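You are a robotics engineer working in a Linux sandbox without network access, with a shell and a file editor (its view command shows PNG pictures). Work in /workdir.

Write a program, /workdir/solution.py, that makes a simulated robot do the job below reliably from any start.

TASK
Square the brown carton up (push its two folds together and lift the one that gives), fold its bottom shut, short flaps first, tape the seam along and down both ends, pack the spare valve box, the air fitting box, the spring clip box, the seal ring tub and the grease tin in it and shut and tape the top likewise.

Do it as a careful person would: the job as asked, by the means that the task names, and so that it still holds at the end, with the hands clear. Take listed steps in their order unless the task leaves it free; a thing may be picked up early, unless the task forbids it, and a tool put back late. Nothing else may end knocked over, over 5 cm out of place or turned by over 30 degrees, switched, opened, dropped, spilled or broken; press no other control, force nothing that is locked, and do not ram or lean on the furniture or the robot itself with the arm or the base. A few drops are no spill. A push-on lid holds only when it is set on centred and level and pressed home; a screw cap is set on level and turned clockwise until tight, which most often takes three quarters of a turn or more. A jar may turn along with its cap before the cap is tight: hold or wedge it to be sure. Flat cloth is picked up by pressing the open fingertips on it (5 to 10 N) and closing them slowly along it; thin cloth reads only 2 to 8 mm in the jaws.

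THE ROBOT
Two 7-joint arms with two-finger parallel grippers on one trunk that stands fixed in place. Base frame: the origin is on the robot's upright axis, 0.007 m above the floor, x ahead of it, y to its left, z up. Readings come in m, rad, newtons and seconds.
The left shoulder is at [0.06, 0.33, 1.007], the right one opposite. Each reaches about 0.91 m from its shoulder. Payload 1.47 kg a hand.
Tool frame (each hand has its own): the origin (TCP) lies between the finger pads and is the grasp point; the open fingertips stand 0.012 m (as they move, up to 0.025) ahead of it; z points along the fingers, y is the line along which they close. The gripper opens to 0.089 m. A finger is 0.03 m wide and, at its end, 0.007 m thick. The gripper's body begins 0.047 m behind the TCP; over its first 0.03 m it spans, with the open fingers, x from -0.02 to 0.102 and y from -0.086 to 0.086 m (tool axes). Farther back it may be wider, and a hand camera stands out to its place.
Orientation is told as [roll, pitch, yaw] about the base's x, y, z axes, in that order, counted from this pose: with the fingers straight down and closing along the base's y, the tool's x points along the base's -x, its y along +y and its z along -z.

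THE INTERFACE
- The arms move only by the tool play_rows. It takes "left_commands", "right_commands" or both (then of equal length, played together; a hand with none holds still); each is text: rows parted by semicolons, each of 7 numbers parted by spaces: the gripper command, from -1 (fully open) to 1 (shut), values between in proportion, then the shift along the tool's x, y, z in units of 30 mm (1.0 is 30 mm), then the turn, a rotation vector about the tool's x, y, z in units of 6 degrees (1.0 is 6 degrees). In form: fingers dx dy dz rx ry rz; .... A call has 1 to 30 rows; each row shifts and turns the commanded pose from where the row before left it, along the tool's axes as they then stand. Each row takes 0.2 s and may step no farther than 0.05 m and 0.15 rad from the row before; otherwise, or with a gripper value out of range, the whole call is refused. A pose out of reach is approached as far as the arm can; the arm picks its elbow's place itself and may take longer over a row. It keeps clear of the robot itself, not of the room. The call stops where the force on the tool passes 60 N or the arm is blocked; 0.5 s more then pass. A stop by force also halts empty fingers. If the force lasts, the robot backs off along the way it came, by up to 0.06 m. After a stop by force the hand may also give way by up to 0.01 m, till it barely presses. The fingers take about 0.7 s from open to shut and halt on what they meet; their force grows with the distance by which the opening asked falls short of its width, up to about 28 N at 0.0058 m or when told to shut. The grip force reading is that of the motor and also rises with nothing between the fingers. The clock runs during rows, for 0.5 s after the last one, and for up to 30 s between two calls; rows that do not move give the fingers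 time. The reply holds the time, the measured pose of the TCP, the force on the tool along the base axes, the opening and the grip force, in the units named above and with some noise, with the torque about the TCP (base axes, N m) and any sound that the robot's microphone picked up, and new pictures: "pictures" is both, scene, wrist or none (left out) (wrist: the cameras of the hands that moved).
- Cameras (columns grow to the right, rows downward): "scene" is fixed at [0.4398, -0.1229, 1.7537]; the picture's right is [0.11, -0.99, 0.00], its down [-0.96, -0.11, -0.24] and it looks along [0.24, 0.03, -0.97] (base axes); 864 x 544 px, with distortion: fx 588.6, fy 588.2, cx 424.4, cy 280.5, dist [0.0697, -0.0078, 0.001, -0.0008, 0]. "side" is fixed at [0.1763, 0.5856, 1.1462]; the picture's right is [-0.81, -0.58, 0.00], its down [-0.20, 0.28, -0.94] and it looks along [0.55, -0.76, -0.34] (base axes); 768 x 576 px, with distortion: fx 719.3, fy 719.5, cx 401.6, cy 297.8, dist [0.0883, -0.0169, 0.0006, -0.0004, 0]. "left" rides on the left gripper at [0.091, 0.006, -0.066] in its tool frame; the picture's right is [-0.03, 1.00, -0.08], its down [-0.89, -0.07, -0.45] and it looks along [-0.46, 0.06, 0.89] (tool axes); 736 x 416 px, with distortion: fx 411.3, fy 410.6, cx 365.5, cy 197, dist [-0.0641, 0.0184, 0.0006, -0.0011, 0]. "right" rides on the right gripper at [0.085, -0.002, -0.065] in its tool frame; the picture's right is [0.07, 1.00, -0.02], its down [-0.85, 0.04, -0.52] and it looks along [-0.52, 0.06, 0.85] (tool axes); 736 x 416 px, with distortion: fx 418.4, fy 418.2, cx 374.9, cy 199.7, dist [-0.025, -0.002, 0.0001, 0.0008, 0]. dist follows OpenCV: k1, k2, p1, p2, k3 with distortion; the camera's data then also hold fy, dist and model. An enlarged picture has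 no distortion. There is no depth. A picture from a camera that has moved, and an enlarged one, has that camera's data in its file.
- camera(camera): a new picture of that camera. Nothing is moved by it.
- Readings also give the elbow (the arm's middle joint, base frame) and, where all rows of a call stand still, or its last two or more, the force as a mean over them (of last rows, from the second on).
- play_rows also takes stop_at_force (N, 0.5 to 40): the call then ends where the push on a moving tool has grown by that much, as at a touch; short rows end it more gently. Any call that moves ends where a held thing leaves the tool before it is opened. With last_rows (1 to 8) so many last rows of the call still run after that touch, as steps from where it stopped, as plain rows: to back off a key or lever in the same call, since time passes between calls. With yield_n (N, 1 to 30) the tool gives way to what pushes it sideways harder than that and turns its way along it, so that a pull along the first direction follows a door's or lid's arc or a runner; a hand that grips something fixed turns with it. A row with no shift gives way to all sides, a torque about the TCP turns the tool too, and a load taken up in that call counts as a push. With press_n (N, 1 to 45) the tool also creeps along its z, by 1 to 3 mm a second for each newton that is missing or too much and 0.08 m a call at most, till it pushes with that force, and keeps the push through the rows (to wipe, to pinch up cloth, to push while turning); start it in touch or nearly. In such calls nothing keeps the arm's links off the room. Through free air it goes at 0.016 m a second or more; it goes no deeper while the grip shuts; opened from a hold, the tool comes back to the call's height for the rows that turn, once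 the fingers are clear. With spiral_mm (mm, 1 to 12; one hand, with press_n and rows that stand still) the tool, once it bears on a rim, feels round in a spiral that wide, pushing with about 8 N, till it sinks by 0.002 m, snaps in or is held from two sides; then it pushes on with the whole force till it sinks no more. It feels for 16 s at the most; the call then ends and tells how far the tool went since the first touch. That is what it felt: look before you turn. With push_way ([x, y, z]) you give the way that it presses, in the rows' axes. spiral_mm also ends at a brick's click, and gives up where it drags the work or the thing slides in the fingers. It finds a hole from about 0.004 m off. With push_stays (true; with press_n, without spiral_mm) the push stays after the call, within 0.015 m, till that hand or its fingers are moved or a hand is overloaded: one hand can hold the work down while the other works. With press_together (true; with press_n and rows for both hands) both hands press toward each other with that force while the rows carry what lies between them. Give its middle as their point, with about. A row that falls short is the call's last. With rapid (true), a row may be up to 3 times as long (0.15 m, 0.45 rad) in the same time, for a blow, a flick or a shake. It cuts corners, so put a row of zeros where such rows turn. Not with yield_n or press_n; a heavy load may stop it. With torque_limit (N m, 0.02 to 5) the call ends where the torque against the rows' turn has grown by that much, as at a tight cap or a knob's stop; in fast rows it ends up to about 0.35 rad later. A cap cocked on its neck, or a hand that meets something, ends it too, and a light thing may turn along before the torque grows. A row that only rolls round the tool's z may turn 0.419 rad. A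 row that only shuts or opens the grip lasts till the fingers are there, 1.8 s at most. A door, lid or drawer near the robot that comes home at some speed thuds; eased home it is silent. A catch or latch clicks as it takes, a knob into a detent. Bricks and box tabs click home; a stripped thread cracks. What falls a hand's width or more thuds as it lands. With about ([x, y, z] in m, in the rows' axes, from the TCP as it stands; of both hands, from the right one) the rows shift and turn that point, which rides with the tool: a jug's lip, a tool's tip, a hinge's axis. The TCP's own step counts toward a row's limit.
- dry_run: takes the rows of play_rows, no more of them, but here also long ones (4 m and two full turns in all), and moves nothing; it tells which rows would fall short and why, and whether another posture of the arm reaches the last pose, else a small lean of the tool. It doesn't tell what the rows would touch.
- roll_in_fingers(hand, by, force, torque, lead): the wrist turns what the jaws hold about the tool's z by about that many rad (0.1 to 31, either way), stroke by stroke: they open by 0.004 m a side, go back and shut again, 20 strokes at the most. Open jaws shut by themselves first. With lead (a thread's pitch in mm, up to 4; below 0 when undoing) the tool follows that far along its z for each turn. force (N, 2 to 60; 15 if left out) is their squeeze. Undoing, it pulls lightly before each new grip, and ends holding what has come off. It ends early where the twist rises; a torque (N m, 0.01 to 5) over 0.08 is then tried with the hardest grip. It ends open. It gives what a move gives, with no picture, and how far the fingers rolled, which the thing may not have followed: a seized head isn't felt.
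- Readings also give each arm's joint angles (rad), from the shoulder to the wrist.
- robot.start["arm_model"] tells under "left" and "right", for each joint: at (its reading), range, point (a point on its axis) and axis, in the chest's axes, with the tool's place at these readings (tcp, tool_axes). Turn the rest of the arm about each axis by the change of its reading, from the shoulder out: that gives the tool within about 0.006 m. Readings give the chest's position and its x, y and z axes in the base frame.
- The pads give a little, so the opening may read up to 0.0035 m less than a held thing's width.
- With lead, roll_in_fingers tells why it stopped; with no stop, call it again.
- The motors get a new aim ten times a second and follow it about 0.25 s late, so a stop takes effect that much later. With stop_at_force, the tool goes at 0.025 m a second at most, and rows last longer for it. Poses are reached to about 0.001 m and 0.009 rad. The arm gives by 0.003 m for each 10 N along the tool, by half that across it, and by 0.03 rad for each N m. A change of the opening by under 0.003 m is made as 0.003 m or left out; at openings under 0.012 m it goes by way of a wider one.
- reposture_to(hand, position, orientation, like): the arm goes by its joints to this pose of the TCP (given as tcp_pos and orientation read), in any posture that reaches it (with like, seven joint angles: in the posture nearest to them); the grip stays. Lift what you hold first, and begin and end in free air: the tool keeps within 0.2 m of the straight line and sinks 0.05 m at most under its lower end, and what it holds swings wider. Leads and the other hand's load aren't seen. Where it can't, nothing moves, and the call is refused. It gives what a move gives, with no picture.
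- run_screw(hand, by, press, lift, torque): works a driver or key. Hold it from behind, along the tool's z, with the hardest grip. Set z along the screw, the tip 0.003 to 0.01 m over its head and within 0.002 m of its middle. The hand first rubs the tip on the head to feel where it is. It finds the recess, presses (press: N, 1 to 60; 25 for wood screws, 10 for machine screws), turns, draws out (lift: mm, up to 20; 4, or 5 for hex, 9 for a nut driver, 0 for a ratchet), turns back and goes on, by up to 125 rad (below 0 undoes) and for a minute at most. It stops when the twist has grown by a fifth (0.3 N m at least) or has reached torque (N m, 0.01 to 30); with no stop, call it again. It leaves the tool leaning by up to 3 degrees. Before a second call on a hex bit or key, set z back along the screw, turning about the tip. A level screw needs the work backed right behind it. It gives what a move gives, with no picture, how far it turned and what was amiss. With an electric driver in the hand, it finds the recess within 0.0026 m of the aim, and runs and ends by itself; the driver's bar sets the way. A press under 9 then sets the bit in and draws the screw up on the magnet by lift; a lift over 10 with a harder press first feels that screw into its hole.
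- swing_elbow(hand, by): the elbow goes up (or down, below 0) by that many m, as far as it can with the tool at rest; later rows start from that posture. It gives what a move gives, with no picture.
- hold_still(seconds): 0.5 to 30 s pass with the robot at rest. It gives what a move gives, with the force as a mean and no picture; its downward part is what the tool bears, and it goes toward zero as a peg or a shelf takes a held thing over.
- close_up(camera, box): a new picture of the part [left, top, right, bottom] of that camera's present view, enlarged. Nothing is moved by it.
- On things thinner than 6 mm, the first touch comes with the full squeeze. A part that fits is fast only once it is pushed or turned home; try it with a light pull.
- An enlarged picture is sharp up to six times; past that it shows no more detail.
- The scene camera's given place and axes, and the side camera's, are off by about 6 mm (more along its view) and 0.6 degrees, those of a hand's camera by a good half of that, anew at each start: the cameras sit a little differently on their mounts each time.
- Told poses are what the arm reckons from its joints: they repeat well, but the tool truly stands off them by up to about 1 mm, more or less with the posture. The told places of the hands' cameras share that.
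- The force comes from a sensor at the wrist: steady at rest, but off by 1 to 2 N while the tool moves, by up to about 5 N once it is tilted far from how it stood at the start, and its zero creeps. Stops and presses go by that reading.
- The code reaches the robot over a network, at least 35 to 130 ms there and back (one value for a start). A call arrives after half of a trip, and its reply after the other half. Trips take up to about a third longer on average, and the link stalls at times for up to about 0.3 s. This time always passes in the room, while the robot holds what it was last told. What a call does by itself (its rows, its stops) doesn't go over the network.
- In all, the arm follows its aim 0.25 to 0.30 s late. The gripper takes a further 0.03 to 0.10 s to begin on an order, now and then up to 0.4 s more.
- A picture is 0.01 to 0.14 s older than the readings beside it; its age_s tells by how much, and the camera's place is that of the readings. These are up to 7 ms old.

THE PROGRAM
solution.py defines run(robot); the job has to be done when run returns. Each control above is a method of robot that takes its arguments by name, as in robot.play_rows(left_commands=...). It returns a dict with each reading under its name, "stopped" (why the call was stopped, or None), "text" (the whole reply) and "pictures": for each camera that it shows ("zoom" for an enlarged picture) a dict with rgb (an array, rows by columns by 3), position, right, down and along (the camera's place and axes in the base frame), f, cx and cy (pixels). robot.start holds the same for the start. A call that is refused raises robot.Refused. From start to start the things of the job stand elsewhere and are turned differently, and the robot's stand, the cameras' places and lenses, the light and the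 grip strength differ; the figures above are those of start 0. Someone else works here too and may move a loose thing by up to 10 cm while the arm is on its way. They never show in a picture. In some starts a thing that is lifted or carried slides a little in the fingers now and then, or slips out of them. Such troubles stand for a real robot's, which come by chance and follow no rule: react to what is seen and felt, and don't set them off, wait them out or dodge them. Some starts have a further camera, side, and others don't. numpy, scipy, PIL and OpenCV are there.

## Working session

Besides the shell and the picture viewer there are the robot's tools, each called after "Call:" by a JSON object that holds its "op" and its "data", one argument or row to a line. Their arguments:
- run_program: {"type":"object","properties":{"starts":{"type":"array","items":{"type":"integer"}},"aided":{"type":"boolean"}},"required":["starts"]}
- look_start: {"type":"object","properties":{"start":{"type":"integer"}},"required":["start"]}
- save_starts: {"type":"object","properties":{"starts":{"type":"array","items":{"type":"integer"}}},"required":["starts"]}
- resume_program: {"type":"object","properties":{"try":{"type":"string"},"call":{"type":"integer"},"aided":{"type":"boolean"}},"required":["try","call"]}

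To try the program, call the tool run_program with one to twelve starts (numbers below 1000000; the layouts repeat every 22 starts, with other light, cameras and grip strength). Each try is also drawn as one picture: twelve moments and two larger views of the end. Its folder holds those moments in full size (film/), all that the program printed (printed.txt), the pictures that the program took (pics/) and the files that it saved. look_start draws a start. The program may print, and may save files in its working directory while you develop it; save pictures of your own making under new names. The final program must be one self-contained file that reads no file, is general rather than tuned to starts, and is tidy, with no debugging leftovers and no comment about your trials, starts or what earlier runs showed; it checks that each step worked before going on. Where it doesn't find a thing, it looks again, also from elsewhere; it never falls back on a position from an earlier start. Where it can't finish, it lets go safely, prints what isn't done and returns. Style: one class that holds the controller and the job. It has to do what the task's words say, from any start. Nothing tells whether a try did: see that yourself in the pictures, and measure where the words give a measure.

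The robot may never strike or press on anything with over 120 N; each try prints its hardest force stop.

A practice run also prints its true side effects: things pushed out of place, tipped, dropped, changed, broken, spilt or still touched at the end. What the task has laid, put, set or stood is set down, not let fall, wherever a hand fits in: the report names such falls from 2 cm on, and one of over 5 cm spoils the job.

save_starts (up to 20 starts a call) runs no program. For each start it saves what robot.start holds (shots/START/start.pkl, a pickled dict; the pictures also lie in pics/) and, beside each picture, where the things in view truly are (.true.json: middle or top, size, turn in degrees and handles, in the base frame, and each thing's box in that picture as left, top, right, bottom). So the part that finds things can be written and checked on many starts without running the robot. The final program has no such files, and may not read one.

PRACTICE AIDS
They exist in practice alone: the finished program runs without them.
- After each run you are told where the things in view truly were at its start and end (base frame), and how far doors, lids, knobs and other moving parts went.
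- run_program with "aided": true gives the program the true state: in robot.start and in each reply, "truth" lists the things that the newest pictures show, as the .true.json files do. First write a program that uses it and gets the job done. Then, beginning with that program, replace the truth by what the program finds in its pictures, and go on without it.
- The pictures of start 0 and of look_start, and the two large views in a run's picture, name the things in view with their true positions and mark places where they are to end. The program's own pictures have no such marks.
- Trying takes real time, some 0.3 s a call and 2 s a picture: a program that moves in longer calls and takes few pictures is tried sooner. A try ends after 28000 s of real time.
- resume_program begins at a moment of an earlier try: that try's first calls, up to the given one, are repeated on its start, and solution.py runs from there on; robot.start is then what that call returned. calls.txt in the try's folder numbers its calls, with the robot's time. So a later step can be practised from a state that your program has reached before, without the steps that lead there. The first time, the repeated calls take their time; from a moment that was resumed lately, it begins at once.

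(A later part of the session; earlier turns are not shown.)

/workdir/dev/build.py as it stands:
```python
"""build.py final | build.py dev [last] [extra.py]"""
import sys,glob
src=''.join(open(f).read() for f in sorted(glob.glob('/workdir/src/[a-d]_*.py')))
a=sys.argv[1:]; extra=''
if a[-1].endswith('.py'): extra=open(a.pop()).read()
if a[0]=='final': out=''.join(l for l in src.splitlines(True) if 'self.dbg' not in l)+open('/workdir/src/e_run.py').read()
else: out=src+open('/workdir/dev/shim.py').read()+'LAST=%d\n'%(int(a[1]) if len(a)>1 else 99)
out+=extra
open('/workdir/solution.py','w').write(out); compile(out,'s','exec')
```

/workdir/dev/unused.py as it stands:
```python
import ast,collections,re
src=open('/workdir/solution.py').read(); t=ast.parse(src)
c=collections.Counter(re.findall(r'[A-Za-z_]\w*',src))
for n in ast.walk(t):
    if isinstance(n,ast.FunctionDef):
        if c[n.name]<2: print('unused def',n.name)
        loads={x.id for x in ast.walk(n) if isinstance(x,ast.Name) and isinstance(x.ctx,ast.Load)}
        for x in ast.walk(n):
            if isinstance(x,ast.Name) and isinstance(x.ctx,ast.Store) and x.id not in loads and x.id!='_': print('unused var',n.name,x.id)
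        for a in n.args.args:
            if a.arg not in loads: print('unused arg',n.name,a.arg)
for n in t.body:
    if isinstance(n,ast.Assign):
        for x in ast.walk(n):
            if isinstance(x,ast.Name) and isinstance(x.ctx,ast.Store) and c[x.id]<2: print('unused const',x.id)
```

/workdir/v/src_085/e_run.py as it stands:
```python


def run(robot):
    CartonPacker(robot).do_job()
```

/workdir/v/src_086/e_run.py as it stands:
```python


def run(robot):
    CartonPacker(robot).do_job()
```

View /workdir/v/a.png

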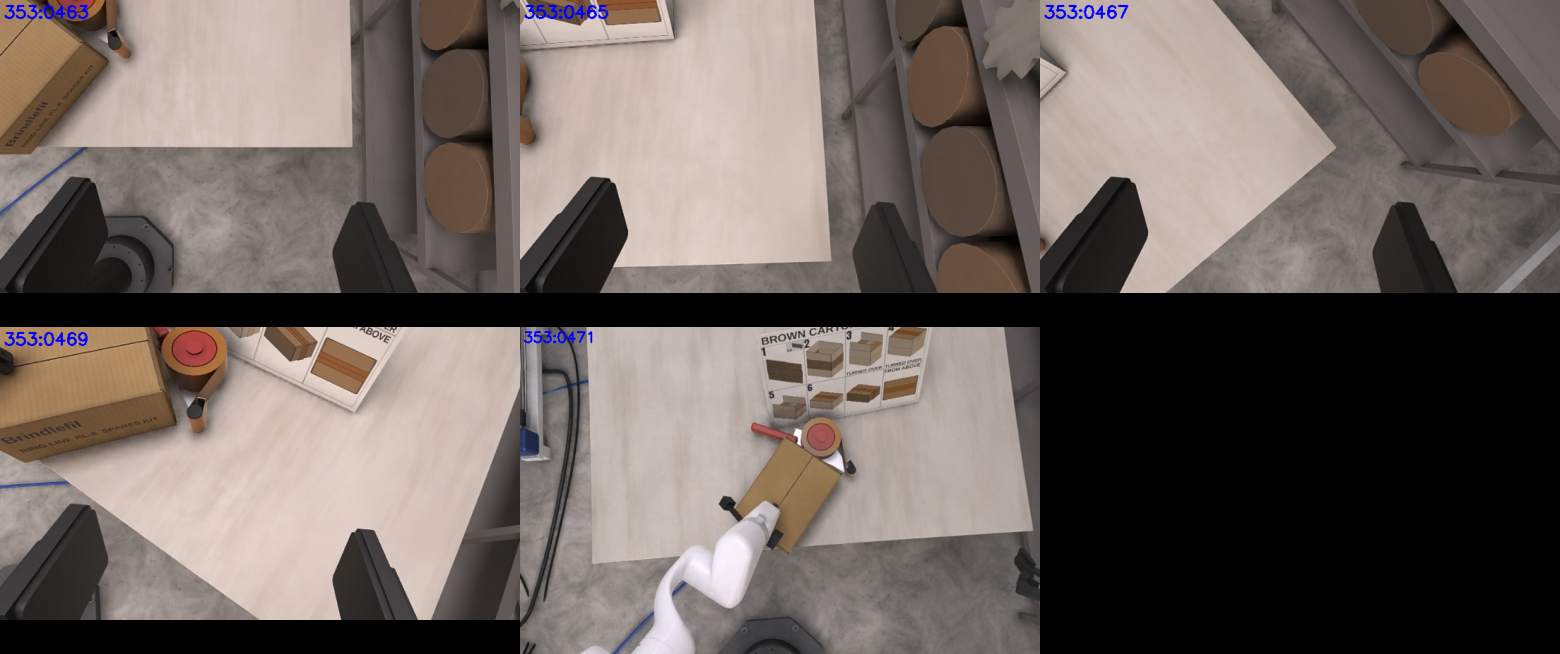

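```bash
cd /workdir && awk 'length>120' src/*.py; python3 dev/build.py final; python3 dev/unused.py; grep -n "dbg\|truth\|open(\|pickle" solution.py; cp solution.py v/final_091.py; rm -rf v/src_091; cp -r src v/src_091; diff v/final_087.py solution.py; python3 -c "import ast;ast.parse(open('solution.py').read())"
```

```text
unused def run
unused def __init__
284,285c284,285
< def patches(picture, hues, saturation):
<     """The outlines of the patches of a colour, the largest first."""
---
> def patches(picture, hues, saturation, fringe=3):
>     """The outlines of the patches of a colour, the largest first, less a dull fringe of up to so many pixels."""
290c290
<     return [sharpened(picture, outline[:, 0].astype(float), np.ptp)
---
>     return [sharpened(picture, outline[:, 0].astype(float), np.ptp, fringe)
294c294
< def sharpened(picture, outline, measure):
---
> def sharpened(picture, outline, measure, fringe=3):
298c298
<     lines = outline[:, None] + np.arange(-3, 2.1, 0.2)[:, None] * normals[:, None]
---
>     lines = outline[:, None] + np.arange(-fringe, 2.1, 0.2)[:, None] * normals[:, None]
826c826
<                 for red in GUN_REDS for outline in patches(picture, *red)[:2]]
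---
>                 for red in GUN_REDS for outline in patches(picture, *red, fringe=14)[:2]]  # its side is dull red
```

Call:
{"op": "run_program", "data": {
  "starts": [355,356,357,358,359,360,361,362,363,364,365]
}}

```text
start 355: the program ran to its end; ended at 983 s after 506 calls; force stops 0; side effects: none; picture: runs/091_start355/film.png
truly, at the start (base frame, m): brown carton middle [0.604, -0.178, 0.767], turned -80.0 degrees; spare valve box middle [0.744, 0.094, 0.784], turned 97.0 degrees; brown carton inside top [0.56, -0.186, 0.854], turned -80.0 degrees; air fitting box middle [0.654, 0.263, 0.782], turned 143.0 degrees; spring clip box middle [0.85, 0.013, 0.78], turned -87.0 degrees; seal ring tub middle [0.711, -0.014, 0.786], turned -29.0 degrees; grease tin middle [0.6, 0.112, 0.781], turned 72.0 degrees; brown carton left bottom flap middle [0.509, -0.16, 0.774], turned to 0.0 degrees (shut 90.0, open 0.0); brown carton front bottom flap middle [0.511, -0.195, 0.767], turned to 0.0 degrees (shut 90.0, open 0.0); brown carton back bottom flap middle [0.542, -0.362, 0.777], turned to 0.0 degrees (shut 90.0, open 0.0); brown carton left wall middle [0.597, -0.144, 0.774], turned to 2.0 degrees (shut 90.0, open 0.0); brown carton right bottom flap middle [0.552, -0.396, 0.77], turned to -0.0 degrees (shut 90.0, open 0.0); brown carton back wall middle [0.634, -0.346, 0.777], turned to 178.0 degrees (shut 90.0, open 0.0); brown carton right wall middle [0.64, -0.38, 0.77], turned to 2.0 degrees (shut 90.0, open 0.0); brown carton left top flap middle [0.686, -0.128, 0.774], turned to 0.0 degrees (shut 90.0, open 0.0); brown carton front top flap middle [0.696, -0.162, 0.767], turned to 0.0 degrees (shut 90.0, open 0.0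)
truly, at the end (base frame, m): brown carton middle [0.696, 0.025, 0.818], turned -31.0 degrees; spare valve box middle [0.568, -0.073, 0.791], turned 149.0 degrees; brown carton inside top [0.651, -0.049, 0.773], turned -31.0 degrees; air fitting box middle [0.716, -0.055, 0.789], turned -172.0 degrees; spring clip box middle [0.662, -0.126, 0.787], turned -28.0 degrees; seal ring tub middle [0.636, -0.04, 0.791], turned 1.0 degrees; grease tin middle [0.601, 0.012, 0.788], turned 24.0 degrees
truly, parts that move: brown carton left bottom flap turns from 90 (shut) to 0 (open) degrees: 0 at the start, 0 to 99.6 on the way, 89.7 at the end; brown carton front bottom flap turns from 90 (shut) to 0 (open) degrees: 0 at the start, 0 to 90.3 on the way, 90 at the end; brown carton back bottom flap turns from 90 (shut) to 0 (open) degrees: 0 at the start, 0 to 90.3 on the way, 90 at the end; brown carton left wall turns from 90 (shut) to 0 (open) degrees: 2 at the start, 2 to 109.6 on the way, 90.4 at the end; brown carton right bottom flap turns from 90 (shut) to 0 (open) degrees: -0 at the start, -0 to 96.9 on the way, 89.7 at the end; brown carton back wall turns from 90 (shut) to 0 (open) degrees: 178 at the start, 45 to 178 on the way, 89.6 at the end; brown carton right wall turns from 90 (shut) to 0 (open) degrees: 2 at the start, 2 to 135 on the way, 90.4 at the end; brown carton left top flap turns from 90 (shut) to 0 (open) degrees: 0 at the start, 0 to 99.9 on the way, 90 at the end

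start 356: the program ran to its end; ended at 909 s after 498 calls; force stops 0; side effects: none; picture: runs/091_start356/film.png
truly, at the start (base frame, m): brown carton middle [0.672, -0.179, 0.763], turned -98.0 degrees; spare valve box middle [0.539, 0.059, 0.782], turned 22.0 degrees; brown carton inside top [0.628, -0.173, 0.85], turned -98.0 degrees; air fitting box middle [0.645, 0.209, 0.78], turned 169.0 degrees; spring clip box middle [0.764, 0.231, 0.778], turned 3.0 degrees; seal ring tub middle [0.82, 0.09, 0.78], turned 109.0 degrees; grease tin middle [0.827, 0.014, 0.777], turned -101.0 degrees; brown carton left bottom flap middle [0.588, -0.132, 0.77], turned to 0.0 degrees (shut 90.0, open 0.0); brown carton front bottom flap middle [0.579, -0.166, 0.763], turned to 0.0 degrees (shut 90.0, open 0.0); brown carton back bottom flap middle [0.555, -0.334, 0.773], turned to 0.0 degrees (shut 90.0, open 0.0); brown carton right bottom flap middle [0.554, -0.37, 0.766], turned to -0.0 degrees (shut 90.0, open 0.0); brown carton left wall middle [0.677, -0.145, 0.77], turned to 2.0 degrees (shut 90.0, open 0.0); brown carton back wall middle [0.648, -0.348, 0.773], turned to 178.0 degrees (shut 90.0, open 0.0); brown carton right wall middle [0.643, -0.383, 0.766], turned to 2.0 degrees (shut 90.0, open 0.0); brown carton left top flap middle [0.766, -0.157, 0.77], turned to 0.0 degrees (shut 90.0, open 0.0)
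truly, at the end (base frame, m): brown carton middle [0.663, -0.015, 0.814], turned -30.0 degrees; spare valve box middle [0.536, -0.112, 0.789], turned -30.0 degrees; brown carton inside top [0.62, -0.09, 0.769], turned -30.0 degrees; air fitting box middle [0.681, -0.095, 0.787], turned -171.0 degrees; spring clip box middle [0.631, -0.164, 0.785], turned -27.0 degrees; seal ring tub middle [0.604, -0.08, 0.786], turned 136.0 degrees; grease tin middle [0.568, -0.03, 0.784], turned -134.0 degrees
truly, parts that move: brown carton left bottom flap turns from 90 (shut) to 0 (open) degrees: 0 at the start, 0 to 97.9 on the way, 89.7 at the end; brown carton front bottom flap turns from 90 (shut) to 0 (open) degrees: 0 at the start, -0.1 to 90.3 on the way, 90 at the end; brown carton back bottom flap turns from 90 (shut) to 0 (open) degrees: 0 at the start, 0 to 90.3 on the way, 90 at the end; brown carton right bottom flap turns from 90 (shut) to 0 (open) degrees: -0 at the start, -0 to 96.1 on the way, 89.7 at the end; brown carton left wall turns from 90 (shut) to 0 (open) degrees: 2 at the start, 2 to 135 on the way, 90.2 at the end; brown carton back wall turns from 90 (shut) to 0 (open) degrees: 178 at the start, 45 to 178 on the way, 89.8 at the end; brown carton right wall turns from 90 (shut) to 0 (open) degrees: 2 at the start, 2 to 135 on the way, 90.2 at the end; brown carton left top flap turns from 90 (shut) to 0 (open) degrees: 0 at the start, 0 to 97.9 on the way, 90 at the end

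start 357: the program ran to its end; ended at 876 s after 479 calls; force stops 0; side effects: none; picture: runs/091_start357/film.png
truly, at the start (base frame, m): brown carton middle [0.663, -0.175, 0.756], turned -91.0 degrees; spare valve box middle [0.772, 0.034, 0.773], turned -79.0 degrees; brown carton inside top [0.619, -0.174, 0.842], turned -91.0 degrees; air fitting box middle [0.633, 0.183, 0.771], turned 152.0 degrees; spring clip box middle [0.743, 0.247, 0.769], turned 14.0 degrees; seal ring tub middle [0.865, 0.065, 0.774], turned -72.0 degrees; grease tin middle [0.669, 0.041, 0.771], turned 139.0 degrees; brown carton front bottom flap middle [0.569, -0.173, 0.756], turned to 0.0 degrees (shut 90.0, open 0.0); brown carton left bottom flap middle [0.574, -0.138, 0.762], turned to 0.0 degrees (shut 90.0, open 0.0); brown carton back bottom flap middle [0.565, -0.343, 0.765], turned to 0.0 degrees (shut 90.0, open 0.0); brown carton right bottom flap middle [0.568, -0.378, 0.759], turned to -0.0 degrees (shut 90.0, open 0.0); brown carton left wall middle [0.664, -0.14, 0.762], turned to 2.0 degrees (shut 90.0, open 0.0); brown carton back wall middle [0.659, -0.345, 0.765], turned to 178.0 degrees (shut 90.0, open 0.0); brown carton left top flap middle [0.754, -0.142, 0.762], turned to 0.0 degrees (shut 90.0, open 0.0); brown carton front top flap middle [0.757, -0.177, 0.756], turned to 0.0 degrees (shut 90.0, open 0.0)
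truly, at the end (base frame, m): brown carton middle [0.744, 0.018, 0.806], turned -38.0 degrees; spare valve box middle [0.607, -0.064, 0.78], turned -38.0 degrees; brown carton inside top [0.691, -0.051, 0.762], turned -38.0 degrees; air fitting box middle [0.752, -0.064, 0.778], turned -179.0 degrees; spring clip box middle [0.693, -0.125, 0.776], turned -35.0 degrees; seal ring tub middle [0.679, -0.038, 0.78], turned -52.0 degrees; grease tin middle [0.651, 0.015, 0.778], turned 90.0 degrees
truly, parts that move: brown carton front bottom flap turns from 90 (shut) to 0 (open) degrees: 0 at the start, -0.1 to 90.3 on the way, 90 at the end; brown carton left bottom flap turns from 90 (shut) to 0 (open) degrees: 0 at the start, 0 to 97.9 on the way, 89.7 at the end; brown carton back bottom flap turns from 90 (shut) to 0 (open) degrees: 0 at the start, 0 to 90.3 on the way, 90 at the end; brown carton right bottom flap turns from 90 (shut) to 0 (open) degrees: -0 at the start, -0 to 96.2 on the way, 89.7 at the end; brown carton left wall turns from 90 (shut) to 0 (open) degrees: 2 at the start, 2 to 134.8 on the way, 90.2 at the end; brown carton back wall turns from 90 (shut) to 0 (open) degrees: 178 at the start, 45.2 to 178 on the way, 89.8 at the end; brown carton left top flap turns from 90 (shut) to 0 (open) degrees: 0 at the start, 0 to 98 on the way, 90 at the end; brown carton front top flap turns from 90 (shut) to 0 (open) degrees: 0 at the start, -0.4 to 90.3 on the way, 90.3 at the end

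start 358: the program ran to its end; ended at 1007 s after 512 calls; force stops 0; side effects: none; picture: runs/091_start358/film.png
truly, at the start (base frame, m): brown carton middle [0.625, -0.194, 0.76], turned -90.0 degrees; spare valve box middle [0.842, 0.072, 0.777], turned 94.0 degrees; brown carton inside top [0.58, -0.194, 0.846], turned -90.0 degrees; air fitting box middle [0.707, 0.04, 0.775], turned -87.0 degrees; spring clip box middle [0.549, 0.004, 0.773], turned -69.0 degrees; seal ring tub middle [0.748, 0.195, 0.777], turned -81.0 degrees; grease tin middle [0.588, 0.253, 0.774], turned -77.0 degrees; brown carton left bottom flap middle [0.535, -0.16, 0.767], turned to 0.0 degrees (shut 90.0, open 0.0); brown carton front bottom flap middle [0.531, -0.195, 0.76], turned to 0.0 degrees (shut 90.0, open 0.0); brown carton left wall middle [0.625, -0.159, 0.767], turned to 2.0 degrees (shut 90.0, open 0.0); brown carton back bottom flap middle [0.532, -0.365, 0.769], turned to 0.0 degrees (shut 90.0, open 0.0); brown carton right bottom flap middle [0.536, -0.4, 0.763], turned to -0.0 degrees (shut 90.0, open 0.0); brown carton back wall middle [0.626, -0.364, 0.769], turned to 178.0 degrees (shut 90.0, open 0.0); brown carton left top flap middle [0.715, -0.158, 0.767], turned to 0.0 degrees (shut 90.0, open 0.0); brown carton right wall middle [0.626, -0.399, 0.763], turned to 2.0 degrees (shut 90.0, open 0.0); brown carton front top flap middle [0.719, -0.193, 0.76], turned to 0.0 degrees (shut 90.0, open 0.0)
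truly, at the end (base frame, m): brown carton middle [0.662, -0.024, 0.81], turned -30.0 degrees; spare valve box middle [0.537, -0.123, 0.784], turned 150.0 degrees; brown carton inside top [0.619, -0.099, 0.766], turned -30.0 degrees; air fitting box middle [0.683, -0.103, 0.782], turned 9.0 degrees; spring clip box middle [0.629, -0.171, 0.78], turned -27.0 degrees; seal ring tub middle [0.603, -0.089, 0.782], turned -57.0 degrees; grease tin middle [0.568, -0.038, 0.781], turned -139.0 degrees
truly, parts that move: brown carton left bottom flap turns from 90 (shut) to 0 (open) degrees: 0 at the start, 0 to 98.3 on the way, 89.7 at the end; brown carton front bottom flap turns from 90 (shut) to 0 (open) degrees: 0 at the start, 0 to 90.3 on the way, 90 at the end; brown carton left wall turns from 90 (shut) to 0 (open) degrees: 2 at the start, 2 to 109.2 on the way, 90.6 at the end; brown carton back bottom flap turns from 90 (shut) to 0 (open) degrees: 0 at the start, 0 to 90.3 on the way, 90 at the end; brown carton right bottom flap turns from 90 (shut) to 0 (open) degrees: -0 at the start, -0 to 96.4 on the way, 89.7 at the end; brown carton back wall turns from 90 (shut) to 0 (open) degrees: 178 at the start, 45 to 178 on the way, 89.4 at the end; brown carton left top flap turns from 90 (shut) to 0 (open) degrees: 0 at the start, 0 to 98.4 on the way, 90 at the end; brown carton right wall turns from 90 (shut) to 0 (open) degrees: 2 at the start, 2 to 135 on the way, 90.6 at the end

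start 359: the program ran to its end; ended at 935 s after 495 calls; force stops 0; side effects: none; picture: runs/091_start359/film.png
truly, at the start (base frame, m): brown carton middle [0.712, -0.241, 0.765], turned -97.0 degrees; spare valve box middle [0.673, -0.025, 0.782], turned -178.0 degrees; brown carton inside top [0.668, -0.236, 0.852], turned -97.0 degrees; air fitting box middle [0.713, 0.207, 0.78], turned -108.0 degrees; spring clip box middle [0.542, 0.076, 0.778], turned 14.0 degrees; seal ring tub middle [0.535, -0.073, 0.784], turned -45.0 degrees; grease tin middle [0.806, 0.129, 0.78], turned -159.0 degrees; brown carton front bottom flap middle [0.619, -0.23, 0.765], turned to 0.0 degrees (shut 90.0, open 0.0); brown carton left bottom flap middle [0.627, -0.196, 0.772], turned to 0.0 degrees (shut 90.0, open 0.0); brown carton back bottom flap middle [0.598, -0.399, 0.775], turned to 0.0 degrees (shut 90.0, open 0.0); brown carton right bottom flap middle [0.598, -0.434, 0.768], turned to -0.0 degrees (shut 90.0, open 0.0); brown carton left wall middle [0.716, -0.207, 0.772], turned to 2.0 degrees (shut 90.0, open 0.0); brown carton back wall middle [0.691, -0.41, 0.775], turned to 178.0 degrees (shut 90.0, open 0.0); brown carton right wall middle [0.687, -0.445, 0.768], turned to 2.0 degrees (shut 90.0, open 0.0)
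truly, at the end (base frame, m): brown carton middle [0.67, -0.017, 0.816], turned -29.0 degrees; spare valve box middle [0.543, -0.116, 0.789], turned 151.0 degrees; brown carton inside top [0.628, -0.092, 0.771], turned -29.0 degrees; air fitting box middle [0.688, -0.096, 0.787], turned -171.0 degrees; spring clip box middle [0.641, -0.167, 0.785], turned -26.0 degrees; seal ring tub middle [0.612, -0.082, 0.789], turned 6.0 degrees; grease tin middle [0.574, -0.031, 0.787], turned 146.0 degrees
truly, parts that move: brown carton front bottom flap turns from 90 (shut) to 0 (open) degrees: 0 at the start, 0 to 90.3 on the way, 90 at the end; brown carton left bottom flap turns from 90 (shut) to 0 (open) degrees: 0 at the start, 0 to 98.4 on the way, 89.7 at the end; brown carton back bottom flap turns from 90 (shut) to 0 (open) degrees: 0 at the start, 0 to 90.3 on the way, 90 at the end; brown carton right bottom flap turns from 90 (shut) to 0 (open) degrees: -0 at the start, -0.1 to 96.2 on the way, 89.7 at the end; brown carton left wall turns from 90 (shut) to 0 (open) degrees: 2 at the start, 2 to 109.5 on the way, 91.1 at the end; brown carton back wall turns from 90 (shut) to 0 (open) degrees: 178 at the start, 45 to 178 on the way, 88.9 at the end; brown carton right wall turns from 90 (shut) to 0 (open) degrees: 2 at the start, 2 to 135 on the way, 91.1 at the end; brown carton back top flap turns from 90 (shut) to 0 (open) degrees: 0 at the start, -0.2 to 90.3 on the way, 90.2 at the end

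start 360: the program ran to its end; ended at 1037 s after 543 calls; force stops 0; side effects: none; picture: runs/091_start360/film.png
truly, at the start (base frame, m): brown carton middle [0.677, -0.167, 0.768], turned -82.0 degrees; spare valve box middle [0.66, 0.074, 0.787], turned -39.0 degrees; brown carton inside top [0.633, -0.174, 0.855], turned -82.0 degrees; air fitting box middle [0.767, 0.262, 0.785], turned 75.0 degrees; spring clip box middle [0.629, 0.217, 0.783], turned 43.0 degrees; seal ring tub middle [0.82, 0.101, 0.786], turned 9.0 degrees; grease tin middle [0.565, -0.004, 0.783], turned -80.0 degrees; brown carton left bottom flap middle [0.583, -0.146, 0.775], turned to 0.0 degrees (shut 90.0, open 0.0); brown carton front bottom flap middle [0.585, -0.181, 0.768], turned to 0.0 degrees (shut 90.0, open 0.0); brown carton left wall middle [0.672, -0.132, 0.775], turned to 2.0 degrees (shut 90.0, open 0.0); brown carton back bottom flap middle [0.61, -0.349, 0.778], turned to 0.0 degrees (shut 90.0, open 0.0); brown carton right bottom flap middle [0.619, -0.383, 0.771], turned to -0.0 degrees (shut 90.0, open 0.0); brown carton back wall middle [0.702, -0.335, 0.778], turned to 178.0 degrees (shut 90.0, open 0.0); brown carton left top flap middle [0.761, -0.119, 0.775], turned to 0.0 degrees (shut 90.0, open 0.0); brown carton right wall middle [0.708, -0.37, 0.771], turned to 2.0 degrees (shut 90.0, open 0.0); brown carton front top flap middle [0.77, -0.153, 0.768], turned to 0.0 degrees (shut 90.0, open 0.0)
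truly, at the end (base frame, m): brown carton middle [0.676, -0.006, 0.819], turned -29.0 degrees; spare valve box middle [0.551, -0.106, 0.794], turned -29.0 degrees; brown carton inside top [0.634, -0.082, 0.774], turned -29.0 degrees; air fitting box middle [0.694, -0.085, 0.792], turned -170.0 degrees; spring clip box middle [0.646, -0.155, 0.79], turned -26.0 degrees; seal ring tub middle [0.618, -0.071, 0.792], turned 39.0 degrees; grease tin middle [0.58, -0.023, 0.79], turned -103.0 degrees
truly, parts that move: brown carton left bottom flap turns from 90 (shut) to 0 (open) degrees: 0 at the start, 0 to 98.6 on the way, 89.7 at the end; brown carton front bottom flap turns from 90 (shut) to 0 (open) degrees: 0 at the start, -0.1 to 90.3 on the way, 90 at the end; brown carton left wall turns from 90 (shut) to 0 (open) degrees: 2 at the start, 2 to 103.3 on the way, 90.5 at the end; brown carton back bottom flap turns from 90 (shut) to 0 (open) degrees: 0 at the start, 0 to 90.3 on the way, 90 at the end; brown carton right bottom flap turns from 90 (shut) to 0 (open) degrees: -0 at the start, -0.1 to 96.9 on the way, 89.7 at the end; brown carton back wall turns from 90 (shut) to 0 (open) degrees: 178 at the start, 45 to 178 on the way, 89.5 at the end; brown carton left top flap turns from 90 (shut) to 0 (open) degrees: 0 at the start, -0.1 to 99.7 on the way, 90 at the end; brown carton right wall turns from 90 (shut) to 0 (open) degrees: 2 at the start, 2 to 135 on the way, 90.5 at the end

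start 361: the program ran to its end; ended at 1279 s after 665 calls; force stops 0; side effects: none; picture: runs/091_start361/film.png
truly, at the start (base frame, m): brown carton middle [0.674, -0.221, 0.768], turned -98.0 degrees; spare valve box middle [0.889, -0.028, 0.783], turned 75.0 degrees; brown carton inside top [0.63, -0.215, 0.854], turned -98.0 degrees; air fitting box middle [0.573, -0.027, 0.782], turned 158.0 degrees; spring clip box middle [0.624, 0.13, 0.78], turned 127.0 degrees; seal ring tub middle [0.728, 0.167, 0.787], turned 5.0 degrees; grease tin middle [0.842, 0.061, 0.781], turned 71.0 degrees; brown carton back bottom flap middle [0.558, -0.376, 0.777], turned to 0.0 degrees (shut 90.0, open 0.0); brown carton front bottom flap middle [0.581, -0.208, 0.768], turned to 0.0 degrees (shut 90.0, open 0.0); brown carton left bottom flap middle [0.59, -0.174, 0.774], turned to 0.0 degrees (shut 90.0, open 0.0); brown carton right bottom flap middle [0.557, -0.412, 0.771], turned to -0.0 degrees (shut 90.0, open 0.0); brown carton back wall middle [0.651, -0.389, 0.777], turned to 178.0 degrees (shut 90.0, open 0.0); brown carton left wall middle [0.679, -0.186, 0.774], turned to 2.0 degrees (shut 90.0, open 0.0)
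truly, at the end (base frame, m): brown carton middle [0.682, 0.013, 0.818], turned -30.0 degrees; spare valve box middle [0.552, -0.086, 0.791], turned 150.0 degrees; brown carton inside top [0.639, -0.062, 0.774], turned -30.0 degrees; air fitting box middle [0.703, -0.067, 0.789], turned -171.0 degrees; spring clip box middle [0.651, -0.139, 0.787], turned 153.0 degrees; seal ring tub middle [0.625, -0.052, 0.793], turned 29.0 degrees; grease tin middle [0.589, -0.002, 0.788], turned 32.0 degrees
truly, parts that move: brown carton back bottom flap turns from 90 (shut) to 0 (open) degrees: 0 at the start, 0 to 90.3 on the way, 90 at the end; brown carton front bottom flap turns from 90 (shut) to 0 (open) degrees: 0 at the start, 0 to 90.3 on the way, 90 at the end; brown carton left bottom flap turns from 90 (shut) to 0 (open) degrees: 0 at the start, 0 to 99.2 on the way, 89.7 at the end; brown carton right bottom flap turns from 90 (shut) to 0 (open) degrees: -0 at the start, -0 to 97.3 on the way, 89.7 at the end; brown carton back wall turns from 90 (shut) to 0 (open) degrees: 178 at the start, 45.5 to 178 on the way, 90.2 at the end; brown carton left wall turns from 90 (shut) to 0 (open) degrees: 2 at the start, 2 to 134.5 on the way, 89.8 at the end; brown carton back top flap turns from 90 (shut) to 0 (open) degrees: 0 at the start, -0.5 to 90.3 on the way, 90.2 at the end; brown carton right wall turns from 90 (shut) to 0 (open) degrees: 2 at the start, 2 to 103.6 on the way, 89.8 at the end

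start 362: the program ran to its end; ended at 984 s after 520 calls; force stops 0; side effects: none; picture: runs/091_start362/film.png
truly, at the start (base frame, m): brown carton middle [0.678, -0.21, 0.764], turned -88.0 degrees; spare valve box middle [0.81, 0.168, 0.783], turned 152.0 degrees; brown carton inside top [0.633, -0.211, 0.851], turned -88.0 degrees; air fitting box middle [0.624, 0.164, 0.781], turned 35.0 degrees; spring clip box middle [0.648, -0.023, 0.779], turned 57.0 degrees; seal ring tub middle [0.779, 0.014, 0.783], turned 77.0 degrees; grease tin middle [0.701, 0.076, 0.778], turned 1.0 degrees; brown carton left bottom flap middle [0.587, -0.178, 0.771], turned to 0.0 degrees (shut 90.0, open 0.0); brown carton front bottom flap middle [0.584, -0.213, 0.764], turned to 0.0 degrees (shut 90.0, open 0.0); brown carton back bottom flap middle [0.59, -0.383, 0.774], turned to 0.0 degrees (shut 90.0, open 0.0); brown carton left wall middle [0.676, -0.175, 0.771], turned to 2.0 degrees (shut 90.0, open 0.0); brown carton right bottom flap middle [0.595, -0.418, 0.767], turned to -0.0 degrees (shut 90.0, open 0.0); brown carton back wall middle [0.684, -0.379, 0.774], turned to 178.0 degrees (shut 90.0, open 0.0); brown carton right wall middle [0.685, -0.415, 0.767], turned to 2.0 degrees (shut 90.0, open 0.0); brown carton left top flap middle [0.766, -0.171, 0.771], turned to 0.0 degrees (shut 90.0, open 0.0); brown carton front top flap middle [0.772, -0.206, 0.764], turned to 0.0 degrees (shut 90.0, open 0.0)
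truly, at the end (base frame, m): brown carton middle [0.697, 0.019, 0.815], turned -30.0 degrees; spare valve box middle [0.575, -0.079, 0.79], turned 149.0 degrees; brown carton inside top [0.654, -0.056, 0.77], turned -30.0 degrees; air fitting box middle [0.716, -0.059, 0.788], turned 9.0 degrees; spring clip box middle [0.665, -0.128, 0.786], turned -27.0 degrees; seal ring tub middle [0.639, -0.044, 0.789], turned 128.0 degrees; grease tin middle [0.604, 0.009, 0.785], turned -48.0 degrees
truly, parts that move: brown carton left bottom flap turns from 90 (shut) to 0 (open) degrees: 0 at the start, 0 to 97.8 on the way, 89.7 at the end; brown carton front bottom flap turns from 90 (shut) to 0 (open) degrees: 0 at the start, -0.2 to 90.3 on the way, 90 at the end; brown carton back bottom flap turns from 90 (shut) to 0 (open) degrees: 0 at the start, 0 to 90.3 on the way, 90 at the end; brown carton left wall turns from 90 (shut) to 0 (open) degrees: 2 at the start, 2 to 109.4 on the way, 90.4 at the end; brown carton right bottom flap turns from 90 (shut) to 0 (open) degrees: -0 at the start, -0 to 95.6 on the way, 89.7 at the end; brown carton back wall turns from 90 (shut) to 0 (open) degrees: 178 at the start, 45.1 to 178 on the way, 89.6 at the end; brown carton right wall turns from 90 (shut) to 0 (open) degrees: 2 at the start, 2 to 134.9 on the way, 90.4 at the end; brown carton left top flap turns from 90 (shut) to 0 (open) degrees: 0 at the start, 0 to 99.4 on the way, 90 at the end

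start 363: the program ran to its end; ended at 944 s after 514 calls; force stops 0; side effects: none; picture: runs/091_start363/film.png
truly, at the start (base frame, m): brown carton middle [0.634, -0.319, 0.765], turned -95.0 degrees; spare valve box middle [0.686, -0.008, 0.783], turned 0.0 degrees; brown carton inside top [0.59, -0.315, 0.852], turned -95.0 degrees; air fitting box middle [0.696, 0.098, 0.781], turned 49.0 degrees; spring clip box middle [0.763, -0.106, 0.779], turned -114.0 degrees; seal ring tub middle [0.56, 0.04, 0.782], turned -151.0 degrees; grease tin middle [0.598, -0.127, 0.78], turned 39.0 degrees; brown carton left bottom flap middle [0.548, -0.276, 0.772], turned to 0.0 degrees (shut 90.0, open 0.0); brown carton front bottom flap middle [0.541, -0.311, 0.765], turned to 0.0 degrees (shut 90.0, open 0.0); brown carton back bottom flap middle [0.525, -0.48, 0.775], turned to 0.0 degrees (shut 90.0, open 0.0); brown carton left wall middle [0.637, -0.284, 0.772], turned to 2.0 degrees (shut 90.0, open 0.0); brown carton right bottom flap middle [0.525, -0.515, 0.768], turned to -0.0 degrees (shut 90.0, open 0.0); brown carton back wall middle [0.618, -0.489, 0.775], turned to 178.0 degrees (shut 90.0, open 0.0); brown carton left top flap middle [0.727, -0.293, 0.772], turned to 0.0 degrees (shut 90.0, open 0.0); brown carton front top flap middle [0.728, -0.328, 0.765], turned to 0.0 degrees (shut 90.0, open 0.0); brown carton back top flap middle [0.711, -0.497, 0.775], turned to 0.0 degrees (shut 90.0, open 0.0)
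truly, at the end (base frame, m): brown carton middle [0.662, -0.017, 0.816], turned -30.0 degrees; spare valve box middle [0.537, -0.116, 0.79], turned -30.0 degrees; brown carton inside top [0.619, -0.092, 0.771], turned -30.0 degrees; air fitting box middle [0.68, -0.097, 0.788], turned 9.0 degrees; spring clip box middle [0.63, -0.165, 0.786], turned -27.0 degrees; seal ring tub middle [0.603, -0.083, 0.788], turned -111.0 degrees; grease tin middle [0.567, -0.032, 0.787], turned 9.0 degrees
truly, parts that move: brown carton left bottom flap turns from 90 (shut) to 0 (open) degrees: 0 at the start, 0 to 97.7 on the way, 89.7 at the end; brown carton front bottom flap turns from 90 (shut) to 0 (open) degrees: 0 at the start, 0 to 90.3 on the way, 90 at the end; brown carton back bottom flap turns from 90 (shut) to 0 (open) degrees: 0 at the start, -0.6 to 90.3 on the way, 90 at the end; brown carton left wall turns from 90 (shut) to 0 (open) degrees: 2 at the start, 2 to 134.6 on the way, 89.9 at the end; brown carton right bottom flap turns from 90 (shut) to 0 (open) degrees: -0 at the start, -0 to 96.8 on the way, 89.7 at the end; brown carton back wall turns from 90 (shut) to 0 (open) degrees: 178 at the start, 45.4 to 178 on the way, 90.1 at the end; brown carton left top flap turns from 90 (shut) to 0 (open) degrees: 0 at the start, 0 to 97.8 on the way, 90 at the end; brown carton front top flap turns from 90 (shut) to 0 (open) degrees: 0 at the start, -1.3 to 90.3 on the way, 90.3 at the end

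start 364: the program ran to its end; ended at 924 s after 485 calls; force stops 0; side effects: none; picture: runs/091_start364/film.png
truly, at the start (base frame, m): brown carton middle [0.609, -0.209, 0.767], turned -71.0 degrees; spare valve box middle [0.7, 0.227, 0.785], turned 88.0 degrees; brown carton inside top [0.567, -0.224, 0.854], turned -71.0 degrees; air fitting box middle [0.609, 0.255, 0.783], turned -54.0 degrees; spring clip box middle [0.739, 0.089, 0.781], turned -70.0 degrees; seal ring tub middle [0.602, 0.033, 0.785], turned -11.0 degrees; grease tin middle [0.558, 0.115, 0.782], turned 151.0 degrees; brown carton left bottom flap middle [0.513, -0.206, 0.774], turned to 0.0 degrees (shut 90.0, open 0.0); brown carton front bottom flap middle [0.521, -0.24, 0.767], turned to 0.0 degrees (shut 90.0, open 0.0); brown carton left wall middle [0.598, -0.176, 0.774], turned to 2.0 degrees (shut 90.0, open 0.0)
truly, at the end (base frame, m): brown carton middle [0.679, -0.003, 0.818], turned -29.0 degrees; spare valve box middle [0.556, -0.105, 0.792], turned 151.0 degrees; brown carton inside top [0.637, -0.079, 0.773], turned -29.0 degrees; air fitting box middle [0.699, -0.084, 0.79], turned 10.0 degrees; spring clip box middle [0.649, -0.153, 0.788], turned -26.0 degrees; seal ring tub middle [0.621, -0.067, 0.79], turned 26.0 degrees; grease tin middle [0.584, -0.021, 0.789], turned 101.0 degrees
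truly, parts that move: brown carton left bottom flap turns from 90 (shut) to 0 (open) degrees: 0 at the start, 0 to 98 on the way, 89.7 at the end; brown carton front bottom flap turns from 90 (shut) to 0 (open) degrees: 0 at the start, 0 to 90.3 on the way, 90 at the end; brown carton left wall turns from 90 (shut) to 0 (open) degrees: 2 at the start, 2 to 109.2 on the way, 90.3 at the end; brown carton right bottom flap turns from 90 (shut) to 0 (open) degrees: -0 at the start, -0 to 95.9 on the way, 89.7 at the end; brown carton back bottom flap turns from 90 (shut) to 0 (open) degrees: 0 at the start, -0.3 to 90.3 on the way, 90 at the end; brown carton right wall turns from 90 (shut) to 0 (open) degrees: 2 at the start, 2 to 135 on the way, 90.3 at the end; brown carton back wall turns from 90 (shut) to 0 (open) degrees: 178 at the start, 45 to 178 on the way, 89.7 at the end; brown carton right top flap turns from 90 (shut) to 0 (open) degrees: -0 at the start, -0 to 96.2 on the way, 90 at the end

start 365: the program ran to its end; ended at 945 s after 505 calls; force stops 0; side effects: none; picture: runs/091_start365/film.png
truly, at the start (base frame, m): brown carton middle [0.645, -0.269, 0.762], turned -89.0 degrees; spare valve box middle [0.644, -0.073, 0.779], turned -14.0 degrees; brown carton inside top [0.6, -0.27, 0.849], turned -89.0 degrees; air fitting box middle [0.718, 0.164, 0.777], turned -171.0 degrees; spring clip box middle [0.594, 0.036, 0.775], turned -144.0 degrees; seal ring tub middle [0.539, -0.107, 0.781], turned -43.0 degrees; grease tin middle [0.712, 0.035, 0.777], turned 114.0 degrees; brown carton front bottom flap middle [0.551, -0.271, 0.762], turned to 0.0 degrees (shut 90.0, open 0.0); brown carton left bottom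 flap middle [0.554, -0.236, 0.769], turned to 0.0 degrees (shut 90.0, open 0.0); brown carton back bottom flap middle [0.555, -0.441, 0.772], turned to 0.0 degrees (shut 90.0, open 0.0); brown carton right bottom flap middle [0.56, -0.476, 0.765], turned to -0.0 degrees (shut 90.0, open 0.0); brown carton left wall middle [0.644, -0.234, 0.769], turned to 2.0 degrees (shut 90.0, open 0.0); brown carton back wall middle [0.649, -0.439, 0.772], turned to 178.0 degrees (shut 90.0, open 0.0); brown carton right wall middle [0.65, -0.474, 0.765], turned to 2.0 degrees (shut 90.0, open 0.0)
truly, at the end (base frame, m): brown carton middle [0.669, -0.011, 0.813], turned -29.0 degrees; spare valve box middle [0.545, -0.112, 0.786], turned -29.0 degrees; brown carton inside top [0.627, -0.087, 0.768], turned -29.0 degrees; air fitting box middle [0.692, -0.09, 0.784], turned -170.0 degrees; spring clip box middle [0.64, -0.16, 0.782], turned 154.0 degrees; seal ring tub middle [0.612, -0.074, 0.786], turned -21.0 degrees; grease tin middle [0.576, -0.026, 0.784], turned 69.0 degrees
truly, parts that move: brown carton front bottom flap turns from 90 (shut) to 0 (open) degrees: 0 at the start, 0 to 90.3 on the way, 90 at the end; brown carton left bottom flap turns from 90 (shut) to 0 (open) degrees: 0 at the start, 0 to 98.3 on the way, 89.7 at the end; brown carton back bottom flap turns from 90 (shut) to 0 (open) degrees: 0 at the start, 0 to 90.3 on the way, 90 at the end; brown carton right bottom flap turns from 90 (shut) to 0 (open) degrees: -0 at the start, -0 to 96.4 on the way, 89.7 at the end; brown carton left wall turns from 90 (shut) to 0 (open) degrees: 2 at the start, 2 to 109 on the way, 90.5 at the end; brown carton back wall turns from 90 (shut) to 0 (open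) degrees: 178 at the start, 45.1 to 178 on the way, 89.5 at the end; brown carton right wall turns from 90 (shut) to 0 (open) degrees: 2 at the start, 2 to 134.9 on the way, 90.5 at the end; brown carton right top flap turns from 90 (shut) to 0 (open) degrees: -0 at the start, -0 to 97.2 on the way, 90 at the end
```

```bash
cd /workdir && for d in runs/091_start*; do echo "$d: [$(cat $d/printed.txt)]"; done; cat dev/ends.py; python3 dev/ends.py 091
```

```text
runs/091_start355: []
runs/091_start356: []
runs/091_start357: []
runs/091_start358: []
runs/091_start359: []
runs/091_start360: []
runs/091_start361: []
runs/091_start362: []
runs/091_start363: []
runs/091_start364: []
runs/091_start365: []
"""last tape-check pictures of final-build runs"""
import glob,cv2,sys,numpy as np
rows=[]
for d in sorted(glob.glob('/workdir/runs/%s_start*'%sys.argv[1])):
    if open(d+'/printed.txt').read().strip(): continue
    fs=sorted(glob.glob(d+'/pics/*.png'),key=lambda f:int(f.split('/')[-1].split('_')[0])); i=max(i for i,f in enumerate(fs) if 'left' in f)
    ims=[cv2.resize(cv2.imread(f),(330,187),interpolation=cv2.INTER_AREA) for f in fs[i-1:i+2]]
    cv2.putText(ims[0],d.split('start')[1],(3,18),0,.6,(255,0,0),2); rows.append(np.hstack(ims))
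if len(rows)%2: rows.append(0*rows[0])
cv2.imwrite('/workdir/v/a.png',np.vstack([np.hstack(rows[i:i+2]) for i in range(0,len(rows),2)]))
```

View /workdir/v/a.png

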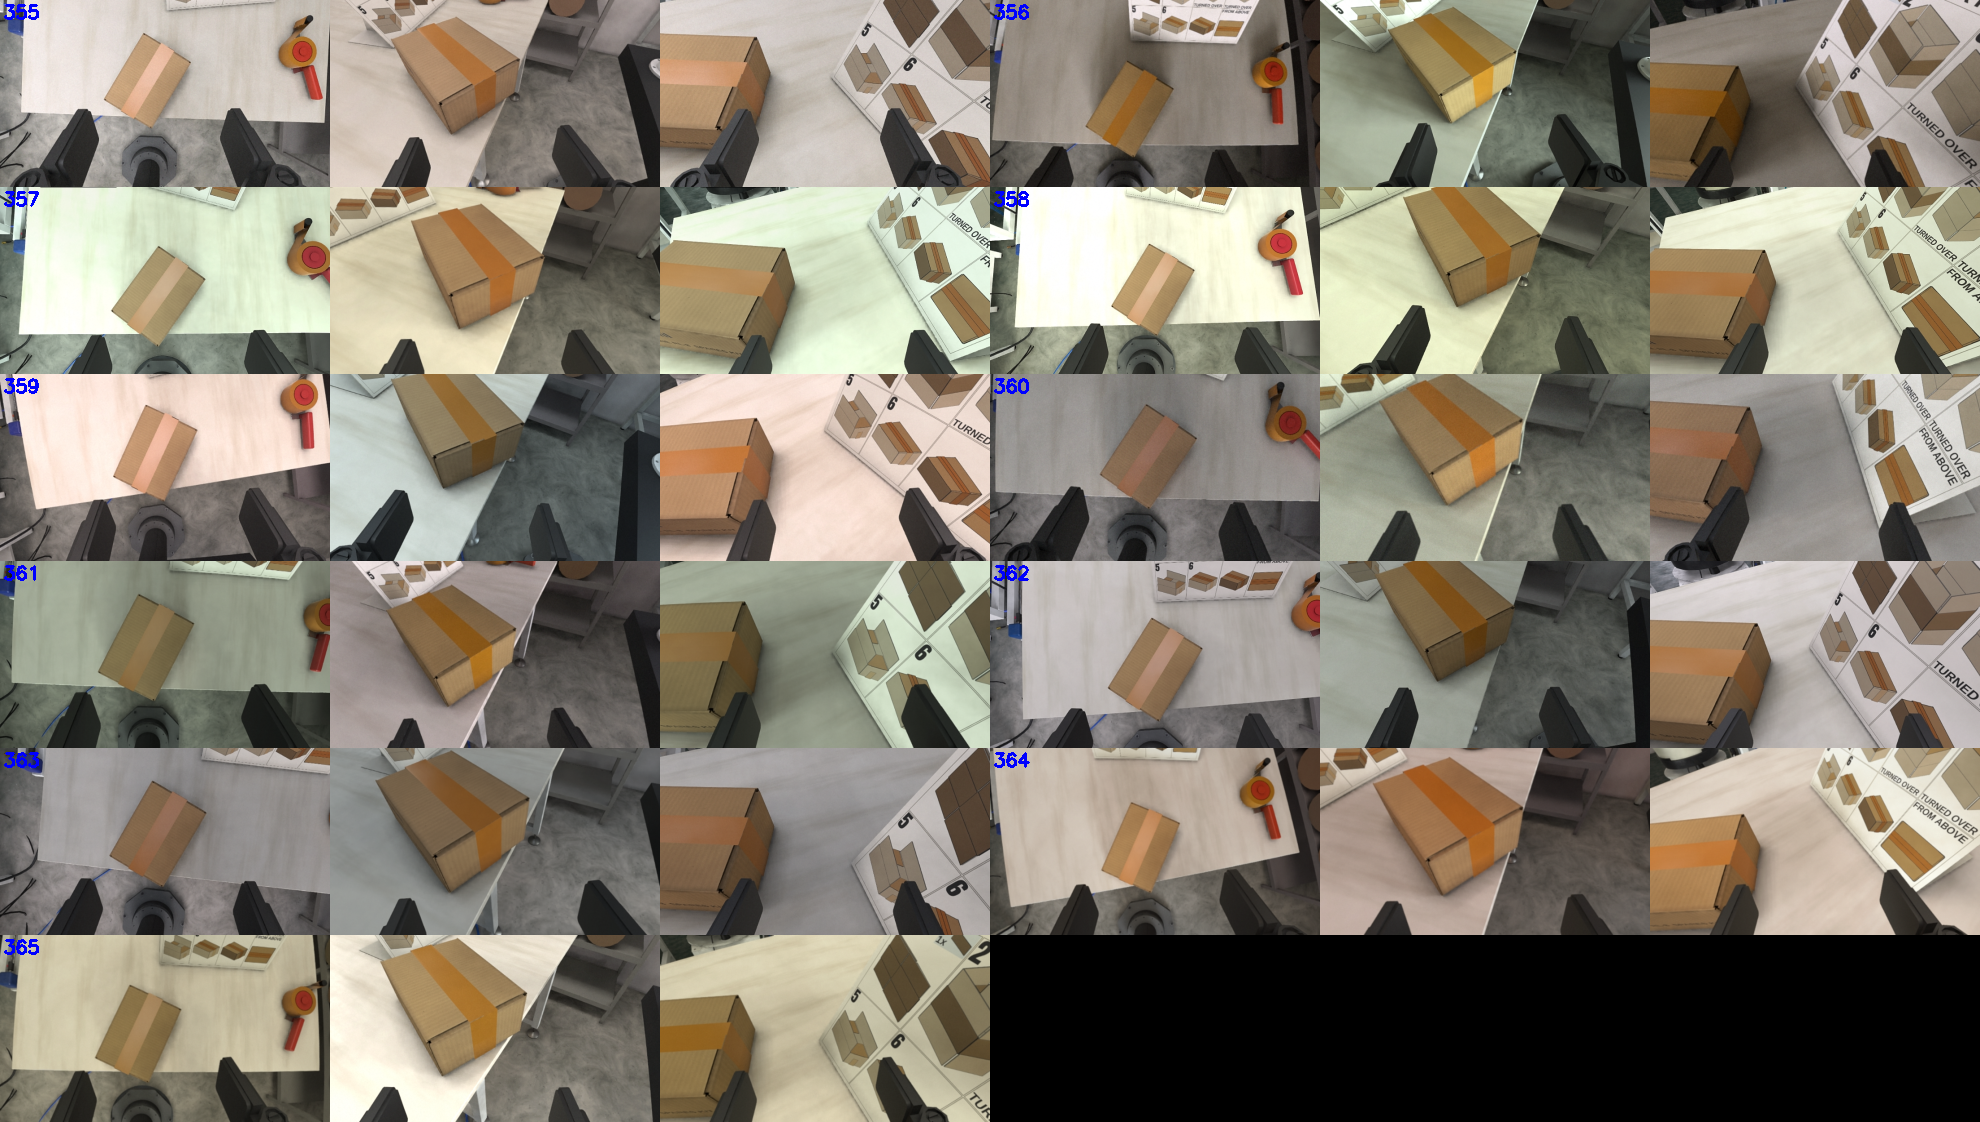

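View /workdir/runs/091_start361/film.png

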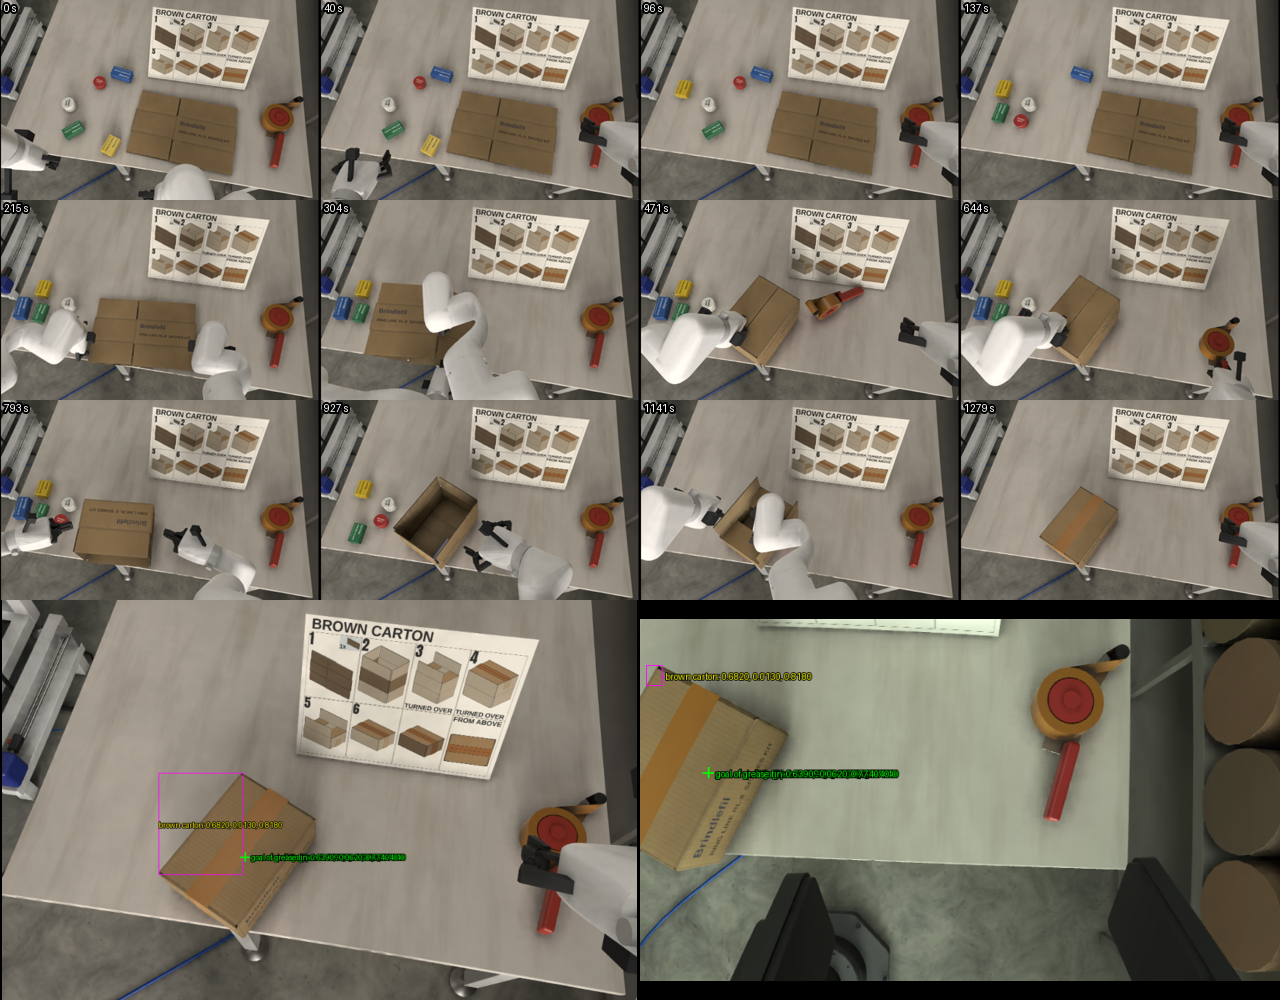

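```bash
cd /workdir; head -5 runs/091_start361/calls.txt | cut -c1-200; ls runs/091_start361; for d in runs/091_start*; do echo "$d $(wc -l < $d/calls.txt) $(ls $d/pics/*.png | wc -l)"; grep -i "thud\|left the\|slip\|lost\|block" $d/calls.txt | cut -c1-160 | head -5; done
```

```text
1 4.1 s reposture_to
2 7.4 s reposture_to
3 9.9 s reposture_to
4 10.0 s camera
5 11.5 s reposture_to
calls.txt
film
film.png
pics
printed.txt
solution.py
runs/091_start355 506 79
runs/091_start356 496 76
runs/091_start357 479 74
runs/091_start358 510 83
runs/091_start359 493 76
runs/091_start360 543 85
runs/091_start361 664 108
runs/091_start362 518 80
runs/091_start363 514 82
runs/091_start364 483 75
runs/091_start365 503 79
```

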